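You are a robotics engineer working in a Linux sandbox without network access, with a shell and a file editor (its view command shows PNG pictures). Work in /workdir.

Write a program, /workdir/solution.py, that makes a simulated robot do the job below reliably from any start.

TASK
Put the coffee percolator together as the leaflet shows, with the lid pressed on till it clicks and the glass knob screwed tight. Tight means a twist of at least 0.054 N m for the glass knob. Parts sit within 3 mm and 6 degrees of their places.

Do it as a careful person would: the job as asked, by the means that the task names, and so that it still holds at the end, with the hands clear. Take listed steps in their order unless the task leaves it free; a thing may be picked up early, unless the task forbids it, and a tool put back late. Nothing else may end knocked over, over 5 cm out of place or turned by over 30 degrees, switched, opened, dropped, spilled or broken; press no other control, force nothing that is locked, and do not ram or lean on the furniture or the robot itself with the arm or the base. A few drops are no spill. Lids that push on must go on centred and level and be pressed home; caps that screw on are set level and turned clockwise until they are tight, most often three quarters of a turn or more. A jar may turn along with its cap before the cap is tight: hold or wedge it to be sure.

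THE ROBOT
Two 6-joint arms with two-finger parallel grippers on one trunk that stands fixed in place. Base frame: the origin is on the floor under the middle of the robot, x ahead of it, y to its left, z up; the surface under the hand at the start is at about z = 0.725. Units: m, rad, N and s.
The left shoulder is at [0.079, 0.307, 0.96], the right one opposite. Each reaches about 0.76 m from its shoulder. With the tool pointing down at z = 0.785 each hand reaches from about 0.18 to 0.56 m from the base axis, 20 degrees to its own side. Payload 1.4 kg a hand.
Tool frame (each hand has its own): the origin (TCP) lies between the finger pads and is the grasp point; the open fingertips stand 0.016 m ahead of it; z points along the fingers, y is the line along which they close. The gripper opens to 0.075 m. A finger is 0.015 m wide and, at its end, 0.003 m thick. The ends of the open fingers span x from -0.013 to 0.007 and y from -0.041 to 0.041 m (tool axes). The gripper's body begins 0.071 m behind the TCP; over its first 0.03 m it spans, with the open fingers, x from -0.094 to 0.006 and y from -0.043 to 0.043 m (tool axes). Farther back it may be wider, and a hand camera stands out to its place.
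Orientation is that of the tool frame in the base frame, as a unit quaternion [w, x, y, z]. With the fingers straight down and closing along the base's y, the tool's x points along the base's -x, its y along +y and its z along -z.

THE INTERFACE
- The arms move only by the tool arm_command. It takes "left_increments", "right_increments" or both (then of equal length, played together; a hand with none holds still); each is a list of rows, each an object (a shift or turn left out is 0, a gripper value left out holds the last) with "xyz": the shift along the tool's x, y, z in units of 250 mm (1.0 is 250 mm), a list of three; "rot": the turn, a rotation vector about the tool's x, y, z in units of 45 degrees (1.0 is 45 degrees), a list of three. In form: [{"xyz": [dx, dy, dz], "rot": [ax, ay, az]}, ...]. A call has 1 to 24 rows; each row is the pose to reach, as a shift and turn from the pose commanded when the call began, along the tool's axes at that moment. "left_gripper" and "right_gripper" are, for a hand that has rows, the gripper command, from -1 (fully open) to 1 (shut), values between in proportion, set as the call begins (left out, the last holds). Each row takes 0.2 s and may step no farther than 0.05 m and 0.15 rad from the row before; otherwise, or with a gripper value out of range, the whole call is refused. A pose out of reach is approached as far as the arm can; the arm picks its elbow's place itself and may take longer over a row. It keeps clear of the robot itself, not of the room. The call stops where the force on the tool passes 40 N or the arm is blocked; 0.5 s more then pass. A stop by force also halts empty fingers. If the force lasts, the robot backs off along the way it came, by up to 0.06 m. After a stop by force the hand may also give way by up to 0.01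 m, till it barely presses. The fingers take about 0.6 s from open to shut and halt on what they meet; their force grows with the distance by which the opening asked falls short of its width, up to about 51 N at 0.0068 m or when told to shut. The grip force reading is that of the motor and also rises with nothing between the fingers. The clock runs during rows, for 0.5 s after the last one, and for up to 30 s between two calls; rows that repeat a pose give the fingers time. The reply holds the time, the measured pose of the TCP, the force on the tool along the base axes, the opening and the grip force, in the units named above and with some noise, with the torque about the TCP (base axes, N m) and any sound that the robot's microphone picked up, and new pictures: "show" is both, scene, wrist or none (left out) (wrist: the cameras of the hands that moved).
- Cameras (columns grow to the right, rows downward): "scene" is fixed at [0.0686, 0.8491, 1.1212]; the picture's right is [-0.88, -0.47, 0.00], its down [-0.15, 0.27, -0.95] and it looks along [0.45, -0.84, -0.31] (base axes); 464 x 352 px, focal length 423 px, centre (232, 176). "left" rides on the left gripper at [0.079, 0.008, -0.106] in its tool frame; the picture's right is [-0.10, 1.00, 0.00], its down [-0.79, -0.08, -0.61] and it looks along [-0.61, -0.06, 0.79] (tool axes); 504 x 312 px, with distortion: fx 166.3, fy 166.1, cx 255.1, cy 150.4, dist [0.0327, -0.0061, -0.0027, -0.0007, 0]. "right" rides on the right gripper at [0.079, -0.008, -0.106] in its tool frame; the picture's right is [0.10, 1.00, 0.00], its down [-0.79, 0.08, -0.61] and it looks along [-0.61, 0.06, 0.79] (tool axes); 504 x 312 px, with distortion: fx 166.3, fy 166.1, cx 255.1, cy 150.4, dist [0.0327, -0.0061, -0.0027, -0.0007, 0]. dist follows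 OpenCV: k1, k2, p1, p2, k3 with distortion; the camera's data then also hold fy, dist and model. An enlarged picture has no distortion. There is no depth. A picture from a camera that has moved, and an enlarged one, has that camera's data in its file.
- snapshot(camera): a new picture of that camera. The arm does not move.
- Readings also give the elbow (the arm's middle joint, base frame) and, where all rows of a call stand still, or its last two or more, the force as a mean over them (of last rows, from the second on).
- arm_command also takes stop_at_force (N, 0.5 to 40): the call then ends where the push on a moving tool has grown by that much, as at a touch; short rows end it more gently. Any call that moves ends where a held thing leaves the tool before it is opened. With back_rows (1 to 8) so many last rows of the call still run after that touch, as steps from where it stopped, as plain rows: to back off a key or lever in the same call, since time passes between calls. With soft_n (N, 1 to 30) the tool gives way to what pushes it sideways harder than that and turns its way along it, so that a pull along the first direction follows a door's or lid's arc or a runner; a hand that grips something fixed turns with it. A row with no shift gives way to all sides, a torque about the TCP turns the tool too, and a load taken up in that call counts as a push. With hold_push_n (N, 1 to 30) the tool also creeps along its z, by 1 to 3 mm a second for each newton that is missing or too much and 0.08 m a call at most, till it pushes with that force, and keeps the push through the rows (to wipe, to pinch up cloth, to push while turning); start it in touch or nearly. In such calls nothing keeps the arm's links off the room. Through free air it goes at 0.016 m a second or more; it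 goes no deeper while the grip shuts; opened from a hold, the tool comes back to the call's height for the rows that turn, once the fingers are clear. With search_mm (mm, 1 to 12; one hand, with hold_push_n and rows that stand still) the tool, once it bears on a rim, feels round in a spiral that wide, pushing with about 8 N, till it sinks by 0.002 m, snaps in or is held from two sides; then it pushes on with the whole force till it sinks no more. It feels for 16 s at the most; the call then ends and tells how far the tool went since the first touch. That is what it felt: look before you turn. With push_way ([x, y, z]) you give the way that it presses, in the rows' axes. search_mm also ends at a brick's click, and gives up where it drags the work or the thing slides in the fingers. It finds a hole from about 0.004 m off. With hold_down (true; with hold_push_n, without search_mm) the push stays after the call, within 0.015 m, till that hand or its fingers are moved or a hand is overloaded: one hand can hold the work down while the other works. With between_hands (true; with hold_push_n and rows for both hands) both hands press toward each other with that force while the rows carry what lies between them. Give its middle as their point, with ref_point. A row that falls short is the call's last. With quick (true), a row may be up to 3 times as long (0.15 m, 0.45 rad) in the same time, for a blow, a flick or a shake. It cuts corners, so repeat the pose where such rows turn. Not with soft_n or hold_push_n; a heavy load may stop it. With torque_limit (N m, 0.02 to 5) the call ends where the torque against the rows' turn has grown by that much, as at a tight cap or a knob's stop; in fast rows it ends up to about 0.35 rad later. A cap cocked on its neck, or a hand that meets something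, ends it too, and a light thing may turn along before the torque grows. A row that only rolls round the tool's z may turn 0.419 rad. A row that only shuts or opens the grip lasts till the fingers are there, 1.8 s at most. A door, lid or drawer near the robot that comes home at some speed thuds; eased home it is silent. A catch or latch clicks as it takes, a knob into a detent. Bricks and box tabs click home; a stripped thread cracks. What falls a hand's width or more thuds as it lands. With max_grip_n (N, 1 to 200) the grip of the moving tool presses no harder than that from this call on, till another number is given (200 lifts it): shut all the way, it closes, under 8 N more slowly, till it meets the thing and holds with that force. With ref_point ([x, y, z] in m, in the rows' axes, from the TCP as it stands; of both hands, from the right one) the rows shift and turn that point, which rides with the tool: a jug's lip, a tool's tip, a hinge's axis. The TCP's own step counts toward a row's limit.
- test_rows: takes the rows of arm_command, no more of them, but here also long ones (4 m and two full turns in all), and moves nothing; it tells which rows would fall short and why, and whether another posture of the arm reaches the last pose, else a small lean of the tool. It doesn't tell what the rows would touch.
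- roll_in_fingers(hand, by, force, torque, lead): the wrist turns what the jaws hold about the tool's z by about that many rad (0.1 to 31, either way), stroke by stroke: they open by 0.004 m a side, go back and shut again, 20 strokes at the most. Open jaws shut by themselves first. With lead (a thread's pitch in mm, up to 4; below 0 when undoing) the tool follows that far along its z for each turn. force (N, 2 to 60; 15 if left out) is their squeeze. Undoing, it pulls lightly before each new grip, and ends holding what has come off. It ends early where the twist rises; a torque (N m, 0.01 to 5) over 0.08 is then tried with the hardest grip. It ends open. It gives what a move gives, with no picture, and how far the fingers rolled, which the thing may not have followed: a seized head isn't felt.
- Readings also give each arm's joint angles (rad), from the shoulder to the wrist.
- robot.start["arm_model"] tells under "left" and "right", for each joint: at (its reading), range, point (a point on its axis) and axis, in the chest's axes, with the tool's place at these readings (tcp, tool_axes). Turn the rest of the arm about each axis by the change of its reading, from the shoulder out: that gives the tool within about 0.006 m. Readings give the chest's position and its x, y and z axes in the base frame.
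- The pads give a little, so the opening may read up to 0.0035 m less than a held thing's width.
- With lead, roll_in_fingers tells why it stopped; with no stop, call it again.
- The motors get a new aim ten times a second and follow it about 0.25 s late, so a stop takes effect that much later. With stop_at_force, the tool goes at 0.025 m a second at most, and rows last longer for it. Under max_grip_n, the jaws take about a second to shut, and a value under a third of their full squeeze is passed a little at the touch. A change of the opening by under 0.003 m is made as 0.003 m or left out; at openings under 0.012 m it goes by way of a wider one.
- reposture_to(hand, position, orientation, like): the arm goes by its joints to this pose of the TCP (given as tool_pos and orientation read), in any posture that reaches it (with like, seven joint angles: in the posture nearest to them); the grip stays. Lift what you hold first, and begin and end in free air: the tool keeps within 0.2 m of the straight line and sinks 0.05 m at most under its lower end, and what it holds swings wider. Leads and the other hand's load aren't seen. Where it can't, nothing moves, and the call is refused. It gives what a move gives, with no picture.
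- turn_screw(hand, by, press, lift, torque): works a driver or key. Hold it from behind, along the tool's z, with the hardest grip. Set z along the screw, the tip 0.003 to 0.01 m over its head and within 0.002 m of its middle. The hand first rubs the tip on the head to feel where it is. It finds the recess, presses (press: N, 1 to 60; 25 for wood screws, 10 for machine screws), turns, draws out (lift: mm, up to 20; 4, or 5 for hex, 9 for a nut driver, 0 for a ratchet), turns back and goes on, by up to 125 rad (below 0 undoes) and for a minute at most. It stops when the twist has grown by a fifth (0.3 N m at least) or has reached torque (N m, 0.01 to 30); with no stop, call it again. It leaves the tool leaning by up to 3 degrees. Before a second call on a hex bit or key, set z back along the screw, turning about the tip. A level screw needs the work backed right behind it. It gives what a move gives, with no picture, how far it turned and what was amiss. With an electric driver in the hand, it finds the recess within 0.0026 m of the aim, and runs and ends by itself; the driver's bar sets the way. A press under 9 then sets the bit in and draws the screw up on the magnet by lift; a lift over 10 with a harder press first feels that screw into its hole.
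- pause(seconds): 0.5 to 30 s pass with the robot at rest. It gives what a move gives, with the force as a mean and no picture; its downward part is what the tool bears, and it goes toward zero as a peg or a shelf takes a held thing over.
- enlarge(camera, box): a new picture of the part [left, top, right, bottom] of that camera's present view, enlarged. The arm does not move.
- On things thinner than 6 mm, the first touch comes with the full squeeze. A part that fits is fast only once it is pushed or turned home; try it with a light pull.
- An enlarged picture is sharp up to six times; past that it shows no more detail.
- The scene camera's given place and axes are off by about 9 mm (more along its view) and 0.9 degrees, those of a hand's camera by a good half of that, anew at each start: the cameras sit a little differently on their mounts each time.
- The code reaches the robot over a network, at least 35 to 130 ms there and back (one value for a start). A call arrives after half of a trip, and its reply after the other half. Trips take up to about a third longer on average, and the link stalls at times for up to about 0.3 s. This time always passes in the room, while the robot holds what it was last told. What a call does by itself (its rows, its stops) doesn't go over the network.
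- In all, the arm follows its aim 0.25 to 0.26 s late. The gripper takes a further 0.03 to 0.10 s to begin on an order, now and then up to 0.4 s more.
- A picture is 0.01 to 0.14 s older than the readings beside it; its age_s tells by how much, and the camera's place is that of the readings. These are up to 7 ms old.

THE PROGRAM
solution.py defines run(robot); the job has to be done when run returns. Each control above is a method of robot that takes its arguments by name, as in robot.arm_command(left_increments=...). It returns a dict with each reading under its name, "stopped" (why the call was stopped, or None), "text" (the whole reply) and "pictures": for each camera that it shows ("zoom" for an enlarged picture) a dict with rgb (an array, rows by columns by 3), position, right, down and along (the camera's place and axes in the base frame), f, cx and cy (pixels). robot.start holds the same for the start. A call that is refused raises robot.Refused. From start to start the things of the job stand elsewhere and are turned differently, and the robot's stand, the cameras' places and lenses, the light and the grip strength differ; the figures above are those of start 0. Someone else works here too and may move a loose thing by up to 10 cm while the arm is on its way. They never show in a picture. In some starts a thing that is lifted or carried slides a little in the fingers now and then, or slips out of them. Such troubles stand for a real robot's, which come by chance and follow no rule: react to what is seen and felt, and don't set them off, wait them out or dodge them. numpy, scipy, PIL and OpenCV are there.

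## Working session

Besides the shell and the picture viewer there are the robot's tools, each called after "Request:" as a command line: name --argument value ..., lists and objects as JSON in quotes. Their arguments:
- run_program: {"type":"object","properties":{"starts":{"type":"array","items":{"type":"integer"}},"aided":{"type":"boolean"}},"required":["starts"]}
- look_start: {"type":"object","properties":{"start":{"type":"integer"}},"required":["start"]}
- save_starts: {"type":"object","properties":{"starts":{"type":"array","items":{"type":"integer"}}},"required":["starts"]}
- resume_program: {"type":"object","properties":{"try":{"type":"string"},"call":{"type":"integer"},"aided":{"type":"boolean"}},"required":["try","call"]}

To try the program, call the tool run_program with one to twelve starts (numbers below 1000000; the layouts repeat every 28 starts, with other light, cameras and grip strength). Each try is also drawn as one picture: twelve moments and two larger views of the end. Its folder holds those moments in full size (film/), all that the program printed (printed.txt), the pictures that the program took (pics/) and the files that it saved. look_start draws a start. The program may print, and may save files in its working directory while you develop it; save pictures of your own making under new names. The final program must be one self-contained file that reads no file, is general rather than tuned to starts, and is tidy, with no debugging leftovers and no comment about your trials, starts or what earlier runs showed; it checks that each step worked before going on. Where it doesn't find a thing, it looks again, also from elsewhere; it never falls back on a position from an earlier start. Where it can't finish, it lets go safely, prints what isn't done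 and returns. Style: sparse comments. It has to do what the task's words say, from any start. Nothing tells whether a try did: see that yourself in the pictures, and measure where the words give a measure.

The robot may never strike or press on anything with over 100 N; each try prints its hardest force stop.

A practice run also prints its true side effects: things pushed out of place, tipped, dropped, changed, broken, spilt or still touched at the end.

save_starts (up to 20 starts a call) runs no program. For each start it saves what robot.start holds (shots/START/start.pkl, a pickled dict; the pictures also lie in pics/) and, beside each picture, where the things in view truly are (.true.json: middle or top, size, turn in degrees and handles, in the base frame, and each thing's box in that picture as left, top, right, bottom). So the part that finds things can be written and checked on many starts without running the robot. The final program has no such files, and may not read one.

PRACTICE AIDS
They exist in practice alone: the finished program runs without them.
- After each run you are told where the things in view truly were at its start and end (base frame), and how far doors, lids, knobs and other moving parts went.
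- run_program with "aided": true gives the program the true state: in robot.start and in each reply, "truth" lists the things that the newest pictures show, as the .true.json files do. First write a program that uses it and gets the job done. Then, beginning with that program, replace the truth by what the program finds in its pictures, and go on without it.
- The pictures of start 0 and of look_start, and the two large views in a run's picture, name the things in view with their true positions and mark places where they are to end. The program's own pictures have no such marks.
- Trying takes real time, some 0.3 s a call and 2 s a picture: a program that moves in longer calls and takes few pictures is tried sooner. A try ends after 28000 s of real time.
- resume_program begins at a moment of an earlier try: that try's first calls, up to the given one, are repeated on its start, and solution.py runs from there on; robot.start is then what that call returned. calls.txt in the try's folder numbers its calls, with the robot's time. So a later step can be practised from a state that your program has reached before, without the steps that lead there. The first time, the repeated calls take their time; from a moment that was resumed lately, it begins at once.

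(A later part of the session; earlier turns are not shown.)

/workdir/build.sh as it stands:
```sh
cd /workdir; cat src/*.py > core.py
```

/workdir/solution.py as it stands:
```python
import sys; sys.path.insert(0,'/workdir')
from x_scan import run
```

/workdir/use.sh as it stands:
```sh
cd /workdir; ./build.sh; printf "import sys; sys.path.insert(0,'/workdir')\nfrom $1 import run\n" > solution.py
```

```bash
cd /workdir && ./use.sh x_full && cp core.py v/core_032.py && cat src/a_base.py src/b_view.py
```

```text
"""Assemble a coffee percolator: stem, spring, basket, filter disc, spreader plate, lid, knob."""
from collections import namedtuple
from contextlib import suppress
from copy import copy

import cv2
import numpy as np
from scipy.linalg import block_diag
from scipy.spatial.transform import Rotation

cv2.setNumThreads(1)
MM = 1e-3
TABLE = 0.725
BOARD = TABLE + 8 * MM
UP = np.array([0.0, 0.0, 1.0])
HANDS = ("left", "right")
TIP = np.array([0.0, 0.0, 0.016])

Pose = namedtuple("Pose", "p R")
STILL = Pose(np.zeros(3), np.eye(3))


class Trouble(Exception):
    """A step did not work."""


# ---------------------------------------------------------------- geometry

def norm(v):
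    return np.linalg.norm(v, axis=-1)


def unit(v):
    return v / np.maximum(norm(v), 1e-12)[..., None]


def turn(rotvec):
    return Rotation.from_rotvec(rotvec).as_matrix()


def rotvec(R):
    return Rotation.from_matrix(R).as_rotvec()


def angle(a, b):
    return np.degrees(np.arctan2(norm(np.cross(a, b)), np.sum(a * b, -1)))


def swing(a, b):
    """The least rotation that takes direction a to direction b."""
    side = np.cross(a, b)
    return turn((unit(side) if norm(side) > 1e-9 else np.array([1.0, 0, 0])) * np.radians(angle(a, b)))


def level(way):
    return np.stack([np.cos(way), np.sin(way), 0 * way], -1)


def compose(a, b):
    return Pose(a.p + b.p @ a.R.T, a.R @ b.R)


def carried(poses, points):
    return poses.p[..., None, :] + points @ np.swapaxes(poses.R, -1, -2)


def invert(a):
    return Pose(-a.p @ a.R, a.R.T)


def shifted(a, by):
    return Pose(a.p + by, a.R)


def about(point, spin):
    """The motion that turns things about this point."""
    return Pose(point - turn(spin) @ point, turn(spin))


def tool_axes(way, pitch, roll=0.0):
    """Fingers down, leaning by pitch (degrees) toward this way (rad)."""
    return (turn(np.multiply.outer(way, UP)) @ turn(np.multiply.outer(np.radians(180 - pitch), [0, 1, 0]))
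            @ turn(UP * np.radians(roll)))


def combinations(*values):
    return [v.ravel() for v in np.meshgrid(*values, indexing="ij")]


# ---------------------------------------------------------------- kinematics

SHOULDER = {"left": np.array([0.06, 0.3, 0.96]), "right": np.array([0.06, -0.3, 0.96])}
OFFSET, UPPER, FORE, CRANK, WRIST = 0.02, 0.264, 0.2522, 0.2402, 0.074
HAND = np.array([0.0443, 0.0, 0.1662])
LOW = np.array([-1.7, -1.2, 0.55, -1.536, 0.1, -2.059])
HIGH = np.array([1.7, 2.059, 2.8, 1.536, 3.04, 2.059])


def heading(hand, p):
    return np.arctan2(p[1] - SHOULDER[hand][1], p[0] - SHOULDER[hand][0])


def forward(hand, q):
    out, side = np.array([np.cos(q[0]), np.sin(q[0]), 0]), np.array([-np.sin(q[0]), np.cos(q[0]), 0])
    upper, fore, wrist = (out * np.sin(t) + UP * np.cos(t) for t in (q[1], q[1] + q[2] - CRANK, q[1] + q[2] + q[3]))
    z = wrist * np.sin(q[4]) - side * np.cos(q[4])
    x = np.cross(side, wrist)
    x = x * np.cos(q[5]) + np.cross(z, x) * np.sin(q[5])
    R = np.stack([x, np.cross(z, x), z], 1)
    return Pose(SHOULDER[hand] + OFFSET * out + UPPER * upper + FORE * fore + WRIST * wrist + R @ HAND, R)


def inverse(hand, pose):
    """Joint angles for one pose or a stack of poses; out of reach, the elbow comes out straight."""
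    p, R = pose
    w, z = p - R @ HAND - SHOULDER[hand], R[..., 2]
    yaw = np.arctan2(w[..., 1], w[..., 0])
    out = np.stack([np.cos(yaw), np.sin(yaw), 0 * yaw], -1)
    side = np.cross(UP, out)
    t = np.arctan2(np.sum(z * out, -1), z[..., 2]) % (2 * np.pi)
    r, h = np.sum(w * out, -1) - OFFSET - WRIST * np.sin(t), w[..., 2] - WRIST * np.cos(t)
    bend = np.arccos(np.clip((r * r + h * h - UPPER ** 2 - FORE ** 2) / (2 * UPPER * FORE), -1, 1))
    lift = np.arctan2(r, h) - np.arctan2(FORE * np.sin(bend), UPPER + FORE * np.cos(bend))
    x = unit(np.cross(side, z))
    roll = np.arctan2(np.sum(np.cross(x, R[..., 0]) * z, -1), np.sum(x * R[..., 0], -1))
    across = np.arccos(np.clip(-np.sum(z * side, -1), -1, 1))
    return np.stack([yaw, lift, bend + CRANK, t - lift - bend - CRANK, across, roll], -1)


def joint_margin(q):
    return np.minimum(q - LOW, HIGH - q).min(-1)


def sag(q):
    """Lever arms of the hand's weight about the three pitch joints."""
    wrist = 0.12 * np.sin(q[..., 1] + q[..., 2] + q[..., 3])
    elbow = wrist + FORE * np.sin(q[..., 1] + q[..., 2] - CRANK)
    return np.stack([0 * wrist, elbow + UPPER * np.sin(q[..., 1]), elbow, wrist, 0 * wrist, 0 * wrist], -1)


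class Calibration:
    """How one arm and its camera truly lie: joint offsets, sag, the camera's turn and shift on its mount."""
    MEAN = np.r_[np.zeros(6), 0.04, 0.025, 0.06, np.zeros(6)]
    SPREAD = np.r_[0.02, 0.015, 0.015, 0.04, 0.03, 0.03, [0.015] * 3, [0.006] * 3, [0.005] * 3]

    def __init__(self, hand, mount):
        self.hand, self.given_mount, self.values = hand, mount, self.MEAN.copy()
        self.local = STILL  # what is left over near the present place of work

    def error(self, q):
        return self.values[:6] + np.r_[0, self.values[6:9], 0, 0] * sag(q)

    def true(self, read):
        q = inverse(self.hand, read)
        rest = compose(invert(forward(self.hand, q)), read)
        return compose(self.local, compose(forward(self.hand, q + self.error(q)), rest))

    def joints(self, true):
        q = inverse(self.hand, compose(invert(self.local), true))
        return q - self.error(q - self.error(q))

    def mount(self):
        """The camera in the tool frame; its turn is taken about the fingertips, which it sees."""
        R = turn(self.values[9:12])
        return compose(Pose(self.values[12:] + TIP - R @ TIP, R), self.given_mount)


# ---------------------------------------------------------------- pictures

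def camera_pose(picture):
    u, _, v = np.linalg.svd(np.stack([picture[k] for k in ("right", "down", "along")], 1))
    return Pose(np.array(picture["position"], float), u @ v)


def log_tones(rgb):
    return np.log(rgb.astype(np.float32) + 20)


def brush(size):
    return cv2.getStructuringElement(cv2.MORPH_ELLIPSE, (int(np.clip(size, 2, 60)) | 1,) * 2)


class View:
    """A hand camera's picture, placed by the arm's calibration."""

    def __init__(self, picture, calibration, gap):
        self.rgb, self.calibration, self.gap = picture["rgb"], calibration, gap
        self.f = np.array([picture["f"], picture.get("fy", picture["f"])])
        self.centre = np.array([picture["cx"], picture["cy"]]) - 0.5
        self.dist = picture.get("dist")
        self.size = np.array(self.rgb.shape[1::-1])
        self.read = compose(camera_pose(picture), invert(calibration.given_mount))
        self.layers, self.smoothed = log_tones(self.rgb), {}
        self.other_hand = None
        self.place()

    def place(self):
        self.tool = self.calibration.true(self.read)
        self.p, self.R = compose(self.tool, self.calibration.mount())

    def project(self, points):
        c = (points - self.p) @ self.R
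        xy = np.clip(c[..., :2] / np.maximum(c[..., 2:], 1e-4), -2.2, 2.2)
        if self.dist is not None:
            k1, k2, p1, p2, _ = self.dist
            x, y = xy[..., 0], xy[..., 1]
            r = x * x + y * y
            g = 1 + k1 * r + k2 * r * r
            xy = np.stack([x * g + 2 * p1 * x * y + p2 * (r + 2 * x * x),
                           y * g + p1 * (r + 2 * y * y) + 2 * p2 * x * y], -1)
        return xy * self.f + self.centre

    def contains(self, uv, margin=2):
        return ((uv >= margin) & (uv < self.size - 1 - margin)).all(-1)

    def pixel(self, point):
        """The width that one pixel covers at this point."""
        return (point - self.p) @ self.R[:, 2] / self.f[0]

    def tones(self, sigma):
        sigma = round(sigma, 1)
        if sigma not in self.smoothed:
            self.smoothed = dict(list(self.smoothed.items())[-4:])
            self.smoothed[sigma] = cv2.GaussianBlur(self.layers, (0, 0), sigma)
        return self.smoothed[sigma]

    def with_texture(self, size):
        """This view with one more layer, in which a pattern finer than size (px) shows as a solid."""
        view, grey = copy(self), self.layers.mean(2)
        contrast = cv2.morphologyEx(grey, cv2.MORPH_CLOSE, brush(size)) - cv2.morphologyEx(grey, cv2.MORPH_OPEN, brush(size))
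        view.layers, view.smoothed = np.dstack([self.layers, np.clip(contrast, 0.2, 0.8)]), {}
        return view

    def unblocked(self):
        """A mask of the pixels that the hand does not cover."""
        mask = np.full(self.rgb.shape[:2], 255, np.uint8)
        for piece in hand_pieces(self.gap):
            uv = self.project(self.tool.p + piece @ self.tool.R.T)
            cv2.fillConvexPoly(mask, cv2.convexHull(uv.astype(np.int32)), 0)
        return cv2.erode(mask, np.ones((9, 9), np.uint8), borderValue=0)


def sample(image, uv, mode=cv2.INTER_LINEAR):
    uv = uv.astype(np.float32)
    return cv2.remap(image, uv[..., 0], uv[..., 1], mode)


# Sections through a finger: place along the tool's z, far edge, near edge, thickness.
FINGER = MM * np.array([[16, -8, 6, 3], [-14, -37, 6, 8], [-40, -62, 7, 17], [-60, -96, 7, 23], [-71, -96, 7, 23]])


def hand_pieces(gap):
    """The fingers and the gripper's body as convex pieces in the tool frame."""
    pieces = [np.array([[x, side * (gap / 2 + y), z] for z, far, near, thick in FINGER[k:k + 2]
                        for x in (far, near) for y in (0, thick)])
              for side in (-1, 1) for k in range(len(FINGER) - 1)]
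    return pieces + [np.array([[x, y, z] for x in (-0.094, 0.008) for y in (-0.05, 0.05) for z in (-0.068, -0.13)])]


class Map:
    """A level grid onto which pictures are laid."""

    def __init__(self, low, high, step):
        self.low, self.step = np.array(low), step
        self.xy = np.stack(np.meshgrid(*(np.arange(a, b, step) for a, b in zip(low, high)), indexing="ij"), -1)

    def points(self, z):
        return np.dstack([self.xy, np.full(self.xy.shape[:2], z)])

    def lay(self, view, z):
        uv = view.project(self.points(z))
        return sample(view.rgb, uv, cv2.INTER_CUBIC), sample(view.unblocked(), uv, cv2.INTER_NEAREST) > 0

    def mosaic(self, views):
        """The median of the views' tones at the height of the boards, and where there is any."""
        layers = []
        for view in views:
            rgb, seen = self.lay(view, BOARD)
            seen &= norm(self.points(BOARD) - view.p) < 0.55
            layers.append(np.where(seen[..., None], log_tones(rgb), np.inf))
        layers = np.sort(layers, 0)
        count = np.isfinite(layers).sum(0, keepdims=True)
        tones = sum(np.take_along_axis(layers, np.maximum(k, 0), 0)[0] for k in ((count - 1) // 2, count // 2)) / 2
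        return np.where(count[0] > 0, tones, 3).astype(np.float32), count[0, ..., 0] > 0

    def pick(self, layer, points):
        cell = np.clip((points[..., :2] - self.low) / self.step + 0.5, 0, np.array(layer.shape[:2]) - 1).astype(int)
        return layer[cell[..., 0], cell[..., 1]]

    def place(self, columns_rows):
        return self.low + np.asarray(columns_rows)[..., ::-1] * self.step


# ---------------------------------------------------------------- calibration from the table's texture

def table_features(view):
    grid = Map(view.p[:2] - [0.25, 0.45], view.p[:2] + [0.5, 0.45], 1.2 * MM)
    rgb, seen = grid.lay(view, TABLE)
    seen &= norm(grid.points(TABLE) - view.p) < 0.6
    grey = cv2.cvtColor(rgb, cv2.COLOR_RGB2GRAY)
    grey = cv2.convertScaleAbs(grey, alpha=120 / max(np.median(grey[seen]), 10))
    keys, marks = cv2.SIFT_create(900, contrastThreshold=0.008, edgeThreshold=15).detectAndCompute(
        grey, cv2.erode(seen.astype(np.uint8), np.ones((9, 9), np.uint8)))
    if len(keys) < 12:
        return None
    xy = grid.place([k.pt for k in keys])
    return xy, unit((np.c_[xy, np.full(len(xy), TABLE)] - view.p) @ view.R), marks


def match_features(a, b):
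    pairs = np.array([(m.queryIdx, m.trainIdx) for m, n in cv2.BFMatcher().knnMatch(a[2], b[2], k=2)
                      if m.distance < 0.8 * n.distance and norm(a[0][m.queryIdx] - b[0][m.trainIdx]) < 0.08])
    if len(pairs) < 12:
        return []
    _, good = cv2.findHomography(a[0][pairs[:, 0]], b[0][pairs[:, 1]], cv2.RANSAC, 3 * MM)
    if good is None or good.sum() < 12:
        return []
    pairs = pairs[good[:, 0] > 0]
    return [(a[1][i], b[1][j]) for i, j in pairs[::len(pairs) // 50 + 1]]


def calibrate(views, calibrations):
    """Set the arms' errors so that all pictures agree on the table top. Returns the misfit that is left."""
    features = [table_features(v) for v in views]
    matches = [(i, j, a, b) for i in range(len(views)) for j in range(i) if features[i] and features[j]
               for a, b in match_features(features[i], features[j])]
    if len(matches) < 200:
        return np.inf
    first, second, ray_a, ray_b = (np.array(column) for column in zip(*matches))
    mean, spread = np.array([c.values for c in calibrations]), np.tile(Calibration.SPREAD, (len(calibrations), 1))
    spread[:, 9:] = [0.003] * 3 + [0.2 * MM] * 3

    def misfit(x):
        for c, values in zip(calibrations, mean + spread * x.reshape(mean.shape)):
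            c.values = values
        for v in views:
            v.place()
        p, R = np.array([v.p for v in views]), np.array([v.R for v in views])
        spots, ranges = [], 0
        for index, ray in ((first, ray_a), (second, ray_b)):
            d = np.einsum("nij,nj->ni", R[index], ray)
            t = (TABLE - p[index, 2]) / d[:, 2]
            spots.append((p[index] + d * t[:, None])[:, :2])
            ranges = ranges + t
        slip = (spots[0] - spots[1]) * (0.7 / ranges)[:, None] / MM
        # A feature above the table slips along this way only, so the two ways are weighed apart.
        way = unit((p[first, :2] - spots[0]) / (p[first, 2:] - TABLE) - (p[second, :2] - spots[0]) / (p[second, 2:] - TABLE))
        return np.r_[np.sum(slip * way, 1), slip[:, 0] * way[:, 1] - slip[:, 1] * way[:, 0]]

    x = np.zeros(mean.size)
    for k in range(14):
        r = misfit(x)
        if k % 4 == 0:
            J = np.stack([(misfit(x + 0.01 * e) - r) / 0.01 for e in np.eye(len(x))], 1)
        w = 0.03 / (1 + (r / max(0.7, 20 * 0.65 ** k)) ** 2)
        x -= np.linalg.solve(J.T @ (J * w[:, None]) + np.eye(len(x)), J.T @ (w * r) + x)
    return np.median(np.abs(misfit(x))) * MM
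```

Request:
run_program --starts '[85,88,96,90,95,87,118,123]' --aided true

```text
start 85: the program ran to its end; ended at 1172 s after 745 calls; force stops 0; side effects: none; picture: runs/032_start85/film.png
truly, at the start (base frame, m): percolator pot middle [0.523, 0.081, 0.792], turned -74.0 degrees; pump stem middle [0.781, 0.306, 0.739], turned -122.0 degrees; basket spring middle [0.525, -0.146, 0.741], turned -34.0 degrees; grounds basket middle [0.411, 0.32, 0.753], turned 70.0 degrees; filter disc middle [0.382, -0.305, 0.738], turned 90.0 degrees; spreader plate middle [0.549, 0.442, 0.741], turned -41.0 degrees; percolator lid middle [0.643, -0.142, 0.747], turned 9.0 degrees; glass knob middle [0.526, -0.208, 0.748], turned -149.0 degrees; teal prep board middle [0.493, -0.242, 0.729], turned -88.0 degrees; blue prep board middle [0.525, 0.326, 0.729], turned -88.0 degrees
truly, at the end (base frame, m): percolator pot middle [0.525, 0.079, 0.792], turned -83.0 degrees; pump stem middle [0.523, 0.082, 0.8], turned -55.0 degrees; grounds basket middle [0.523, 0.082, 0.826], turned 24.0 degrees; spreader plate middle [0.523, 0.082, 0.849], turned -110.0 degrees; percolator lid middle [0.524, 0.082, 0.87], turned 30.0 degrees; glass knob middle [0.524, 0.082, 0.895], turned -113.0 degrees; blue prep board middle [0.525, 0.326, 0.729], turned -88.0 degrees; teal prep board middle [0.493, -0.242, 0.729], turned -88.0 degrees; yellow beaker middle [0.635, -0.45, 0.769], turned -90.0 degrees
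done
calls 745 troubles 0

start 88: the program ran to its end; ended at 971 s after 585 calls; force stops 0; side effects: none; picture: runs/032_start88/film.png
truly, at the start (base frame, m): percolator pot middle [0.571, 0.226, 0.792], turned -148.0 degrees; pump stem middle [0.775, 0.482, 0.739], turned -48.0 degrees; basket spring middle [0.489, -0.116, 0.741], turned 143.0 degrees; grounds basket middle [0.373, 0.398, 0.752], turned -39.0 degrees; filter disc middle [0.406, -0.162, 0.738], turned -174.0 degrees; spreader plate middle [0.594, 0.556, 0.742], turned -5.0 degrees; percolator lid middle [0.405, -0.041, 0.749], turned -101.0 degrees; glass knob middle [0.588, -0.144, 0.748], turned 99.0 degrees; teal prep board middle [0.507, -0.1, 0.729], turned -90.0 degrees; blue prep board middle [0.528, 0.455, 0.729], turned -87.0 degrees; yellow beaker middle [0.635, -0.3, 0.769], turned -90.0 degrees
truly, at the end (base frame, m): percolator pot middle [0.571, 0.225, 0.792], turned -157.0 degrees; pump stem middle [0.574, 0.227, 0.8], turned -40.0 degrees; grounds basket middle [0.573, 0.227, 0.826], turned -139.0 degrees; spreader plate middle [0.574, 0.226, 0.849], turned -60.0 degrees; percolator lid middle [0.574, 0.226, 0.87], turned -83.0 degrees; glass knob middle [0.574, 0.226, 0.895], turned 151.0 degrees; blue prep board middle [0.528, 0.455, 0.729], turned -87.0 degrees; yellow beaker middle [0.635, -0.3, 0.769], turned -90.0 degrees; teal prep board middle [0.507, -0.1, 0.729], turned -90.0 degrees; yellow beaker lid middle [0.625, -0.405, 0.735], turned -90.0 degrees; green beaker lid middle [0.625, -0.5, 0.735], turned -90.0 degrees
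done
calls 585 troubles 0

start 96: the program ran to its end; ended at 1259 s after 732 calls; force stops 0; side effects: none; picture: runs/032_start96/film.png
truly, at the start (base frame, m): percolator pot middle [0.427, 0.129, 0.792], turned 166.0 degrees; pump stem middle [0.725, 0.359, 0.739], turned 99.0 degrees; basket spring middle [0.625, -0.126, 0.741], turned 77.0 degrees; grounds basket middle [0.46, 0.268, 0.753], turned -60.0 degrees; filter disc middle [0.347, -0.031, 0.73], turned -138.0 degrees; spreader plate middle [0.537, 0.445, 0.742], turned -159.0 degrees; percolator lid middle [0.432, -0.228, 0.749], turned 97.0 degrees; glass knob middle [0.529, -0.143, 0.748], turned 101.0 degrees; blue prep board middle [0.478, 0.37, 0.729], turned -85.0 degrees; teal prep board middle [0.522, -0.159, 0.729], turned -86.0 degrees
truly, at the end (base frame, m): percolator pot middle [0.428, 0.127, 0.792], turned 160.0 degrees; spreader plate middle [0.431, 0.126, 0.849], turned 165.0 degrees; percolator lid middle [0.431, 0.126, 0.87], turned 143.0 degrees; glass knob middle [0.431, 0.126, 0.895], turned 126.0 degrees; blue prep board middle [0.478, 0.37, 0.729], turned -85.0 degrees; yellow beaker middle [0.585, -0.4, 0.769], turned -90.0 degrees; teal prep board middle [0.522, -0.159, 0.729], turned -86.0 degrees; yellow beaker lid middle [0.575, -0.505, 0.735], turned -90.0 degrees; green beaker middle [0.68, -0.355, 0.769], turned -90.0 degrees; green beaker lid middle [0.575, -0.6, 0.735], turned -90.0 degrees
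done
calls 732 troubles 2

start 90: the program ran to its end; ended at 1135 s after 732 calls; force stops 0; side effects: none; picture: runs/032_start90/film.png
truly, at the start (base frame, m): percolator pot middle [0.419, 0.033, 0.792], turned 149.0 degrees; pump stem middle [0.501, 0.208, 0.804], turned 98.0 degrees; basket spring middle [0.334, -0.112, 0.732], turned 91.0 degrees; grounds basket middle [0.311, 0.292, 0.753], turned 26.0 degrees; filter disc middle [0.546, -0.321, 0.738], turned 176.0 degrees; spreader plate middle [0.604, 0.242, 0.742], turned 98.0 degrees; percolator lid middle [0.351, -0.282, 0.749], turned 21.0 degrees; glass knob middle [0.639, -0.191, 0.748], turned -12.0 degrees; teal prep board middle [0.493, -0.212, 0.729], turned -93.0 degrees; blue prep board middle [0.453, 0.307, 0.729], turned -87.0 degrees; yellow beaker middle [0.585, -0.45, 0.769], turned -90.0 degrees; green beaker middle [0.68, -0.405, 0.769], turned -90.0 degrees
truly, at the end (base frame, m): percolator pot middle [0.42, 0.032, 0.792], turned 141.0 degrees; spreader plate middle [0.422, 0.031, 0.849], turned 49.0 degrees; percolator lid middle [0.422, 0.03, 0.87], turned 18.0 degrees; glass knob middle [0.422, 0.03, 0.895], turned 10.0 degrees; blue prep board middle [0.453, 0.307, 0.729], turned -87.0 degrees; teal prep board middle [0.496, -0.211, 0.729], turned -93.0 degrees; yellow beaker middle [0.585, -0.45, 0.769], turned -90.0 degrees; green beaker middle [0.68, -0.405, 0.769], turned -90.0 degrees
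done
calls 732 troubles 2

start 95: the program ran to its end; ended at 1370 s after 911 calls; force stops 0; side effects: perc knob is still touched; picture: runs/032_start95/film.png
truly, at the start (base frame, m): percolator pot middle [0.515, 0.112, 0.792], turned 113.0 degrees; pump stem middle [0.661, 0.299, 0.804], turned 56.0 degrees; basket spring middle [0.637, -0.049, 0.732], turned -179.0 degrees; grounds basket middle [0.524, 0.456, 0.753], turned 105.0 degrees; filter disc middle [0.558, -0.25, 0.738], turned -143.0 degrees; spreader plate middle [0.658, 0.418, 0.742], turned -59.0 degrees; percolator lid middle [0.529, -0.13, 0.749], turned 49.0 degrees; glass knob middle [0.373, -0.248, 0.748], turned -90.0 degrees; blue prep board middle [0.555, 0.367, 0.729], turned -93.0 degrees
truly, at the end (base frame, m): percolator pot middle [0.515, 0.112, 0.792], turned 113.0 degrees; spreader plate middle [0.515, 0.111, 0.849], turned -80.0 degrees; percolator lid middle [0.516, 0.11, 0.87], turned 68.0 degrees; glass knob middle [0.516, 0.11, 0.897], turned -130.0 degrees; blue prep board middle [0.555, 0.367, 0.729], turned -93.0 degrees; teal prep board middle [0.51, -0.197, 0.729], turned -82.0 degrees; percolator leaflet middle [0.855, 0.027, 0.858], turned -84.0 degrees
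FAILED KeyboardInterrupt('WATCHDOG')

start 87: the program ran to its end; ended at 1189 s after 701 calls; force stops 0; side effects: none; picture: runs/032_start87/film.png
truly, at the start (base frame, m): percolator pot middle [0.325, 0.09, 0.792], turned 173.0 degrees; pump stem middle [0.484, 0.31, 0.804], turned -48.0 degrees; basket spring middle [0.228, -0.253, 0.741], turned -34.0 degrees; grounds basket middle [0.244, 0.314, 0.753], turned 23.0 degrees; filter disc middle [0.35, -0.276, 0.737], turned -172.0 degrees; spreader plate middle [0.37, 0.469, 0.74], turned 142.0 degrees; percolator lid middle [0.446, -0.101, 0.749], turned -117.0 degrees; glass knob middle [0.267, -0.006, 0.74], turned -30.0 degrees; teal prep board middle [0.347, -0.16, 0.729], turned -85.0 degrees; yellow beaker middle [0.485, -0.4, 0.769], turned -90.0 degrees; green beaker middle [0.58, -0.355, 0.769], turned -90.0 degrees; yellow beaker lid middle [0.475, -0.505, 0.735], turned -90.0 degrees; blue prep board middle [0.361, 0.347, 0.729], turned -82.0 degrees; green beaker lid middle [0.475, -0.6, 0.735], turned -90.0 degrees; purple beaker middle [0.675, -0.4, 0.769], turned -90.0 degrees
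truly, at the end (base frame, m): percolator pot middle [0.326, 0.09, 0.792], turned 165.0 degrees; spreader plate middle [0.328, 0.089, 0.849], turned 52.0 degrees; percolator lid middle [0.329, 0.089, 0.87], turned -126.0 degrees; glass knob middle [0.329, 0.089, 0.895], turned 146.0 degrees; blue prep board middle [0.361, 0.347, 0.729], turned -82.0 degrees; yellow beaker middle [0.485, -0.4, 0.769], turned -90.0 degrees; teal prep board middle [0.347, -0.16, 0.729], turned -85.0 degrees; yellow beaker lid middle [0.475, -0.505, 0.735], turned -90.0 degrees; green beaker middle [0.58, -0.355, 0.769], turned -90.0 degrees; green beaker lid middle [0.475, -0.6, 0.735], turned -90.0 degrees; purple beaker middle [0.675, -0.4, 0.769], turned -90.0 degrees
done
calls 701 troubles 1

start 118: the program ran to its end; ended at 977 s after 596 calls; force stops 0; side effects: none; picture: runs/032_start118/film.png
truly, at the start (base frame, m): percolator pot middle [0.419, 0.033, 0.792], turned 149.0 degrees; pump stem middle [0.501, 0.208, 0.804], turned 98.0 degrees; basket spring middle [0.334, -0.112, 0.732], turned 91.0 degrees; grounds basket middle [0.311, 0.292, 0.753], turned 26.0 degrees; filter disc middle [0.546, -0.321, 0.738], turned 176.0 degrees; spreader plate middle [0.604, 0.242, 0.742], turned 98.0 degrees; percolator lid middle [0.351, -0.282, 0.749], turned 21.0 degrees; glass knob middle [0.639, -0.191, 0.748], turned -12.0 degrees; blue prep board middle [0.453, 0.307, 0.729], turned -87.0 degrees; teal prep board middle [0.493, -0.212, 0.729], turned -93.0 degrees; yellow beaker middle [0.585, -0.45, 0.769], turned -90.0 degrees
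truly, at the end (base frame, m): percolator pot middle [0.419, 0.032, 0.792], turned 140.0 degrees; grounds basket middle [0.421, 0.031, 0.826], turned 13.0 degrees; spreader plate middle [0.421, 0.032, 0.849], turned 56.0 degrees; percolator lid middle [0.421, 0.031, 0.87], turned 33.0 degrees; glass knob middle [0.421, 0.031, 0.895], turned -6.0 degrees; blue prep board middle [0.453, 0.307, 0.729], turned -87.0 degrees; teal prep board middle [0.495, -0.213, 0.729], turned -93.0 degrees; yellow beaker middle [0.585, -0.45, 0.769], turned -90.0 degrees
done
calls 596 troubles 0

start 123: the program ran to its end; ended at 1639 s after 1164 calls; force stops 0; side effects: perc filter is still touched; picture: runs/032_start123/film.png
truly, at the start (base frame, m): percolator pot middle [0.515, 0.112, 0.792], turned 113.0 degrees; pump stem middle [0.661, 0.299, 0.804], turned 56.0 degrees; basket spring middle [0.637, -0.049, 0.732], turned -179.0 degrees; grounds basket middle [0.524, 0.456, 0.753], turned 105.0 degrees; filter disc middle [0.558, -0.25, 0.738], turned -143.0 degrees; spreader plate middle [0.658, 0.418, 0.742], turned -59.0 degrees; percolator lid middle [0.529, -0.13, 0.749], turned 49.0 degrees; glass knob middle [0.373, -0.248, 0.748], turned -90.0 degrees; teal prep board middle [0.51, -0.197, 0.729], turned -82.0 degrees
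truly, at the end (base frame, m): percolator pot middle [0.514, 0.112, 0.792], turned 113.0 degrees; pump stem middle [0.515, 0.109, 0.8], turned 31.0 degrees; grounds basket middle [0.515, 0.109, 0.826], turned 62.0 degrees; filter disc middle [0.404, -0.044, 0.731], turned -114.0 degrees; spreader plate middle [0.659, 0.418, 0.742], turned -59.0 degrees; percolator lid middle [0.529, -0.13, 0.749], turned 49.0 degrees; glass knob middle [0.373, -0.248, 0.748], turned -90.0 degrees; teal prep board middle [0.51, -0.197, 0.729], turned -82.0 degrees; blue prep board middle [0.555, 0.367, 0.729], turned -93.0 degrees; yellow beaker middle [0.635, -0.4, 0.769], turned -90.0 degrees
FAILED KeyboardInterrupt('WATCHDOG')
```

```bash
cd /workdir && for r in 95 123 96 90 87; do echo "== $r"; grep -E "TROUBLE|=====" runs/032_start$r/notes.txt | cut -c1-170; done
```

```text
== 95
[38 256s] ===== pump stem
[155 780s] ===== spring
[162 817s] TROUBLE no grip on the spring
[285 1261s] TROUBLE there is no free pose for the spring
[469 1656s] ===== basket
[524 1808s] ===== filter disc
[600 2004s] ===== spreader plate
[617 2048s] TROUBLE stopped in row 5 (left hand): the held thing left the tool; the commanded pose is now the measured one
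[724 2344s] ===== lid
[788 2572s] ===== knob
[853 2766s] ===== screw
== 123
[38 268s] ===== pump stem
[126 697s] ===== spring
[133 736s] TROUBLE no grip on the spring
[252 1153s] TROUBLE the grip on the spring missed
[353 1323s] TROUBLE the spring is not where it was seen
[458 1511s] TROUBLE the grip on the spring missed
[571 1715s] TROUBLE the grip on the spring missed
[663 1888s] TROUBLE the grip on the spring missed
[772 2087s] TROUBLE the grip on the spring missed
[880 2285s] TROUBLE the grip on the spring missed
[1088 2776s] ===== basket
[1147 2939s] ===== filter disc
== 96
[38 274s] ===== pump stem
[144 903s] ===== spring
[237 1235s] ===== basket
[284 1348s] ===== filter disc
[337 1481s] ===== spreader plate
[391 1628s] ===== lid
[405 1669s] TROUBLE stopped in row 9 (right hand): the held thing left the tool; the commanded pose is now the measured one
[493 1934s] ===== knob
[514 2016s] TROUBLE the glass knob is not where it was seen
[638 2386s] ===== screw
== 90
[38 266s] ===== pump stem
[102 560s] ===== spring
[121 641s] TROUBLE the spring is not where it was seen
[296 1215s] ===== basket
[347 1328s] ===== filter disc
[416 1521s] ===== spreader plate
[464 1643s] ===== lid
[478 1694s] TROUBLE stopped in row 6 (left hand): the held thing left the tool; the commanded pose is now the measured one
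[576 1976s] ===== knob
[633 2163s] ===== screw
== 87
[38 262s] ===== pump stem
[92 539s] ===== spring
[107 620s] TROUBLE no clear way for the hand
[278 1234s] ===== basket
[335 1370s] ===== filter disc
[412 1563s] ===== spreader plate
[456 1682s] ===== lid
[493 1823s] ===== knob
[596 2114s] ===== screw
```

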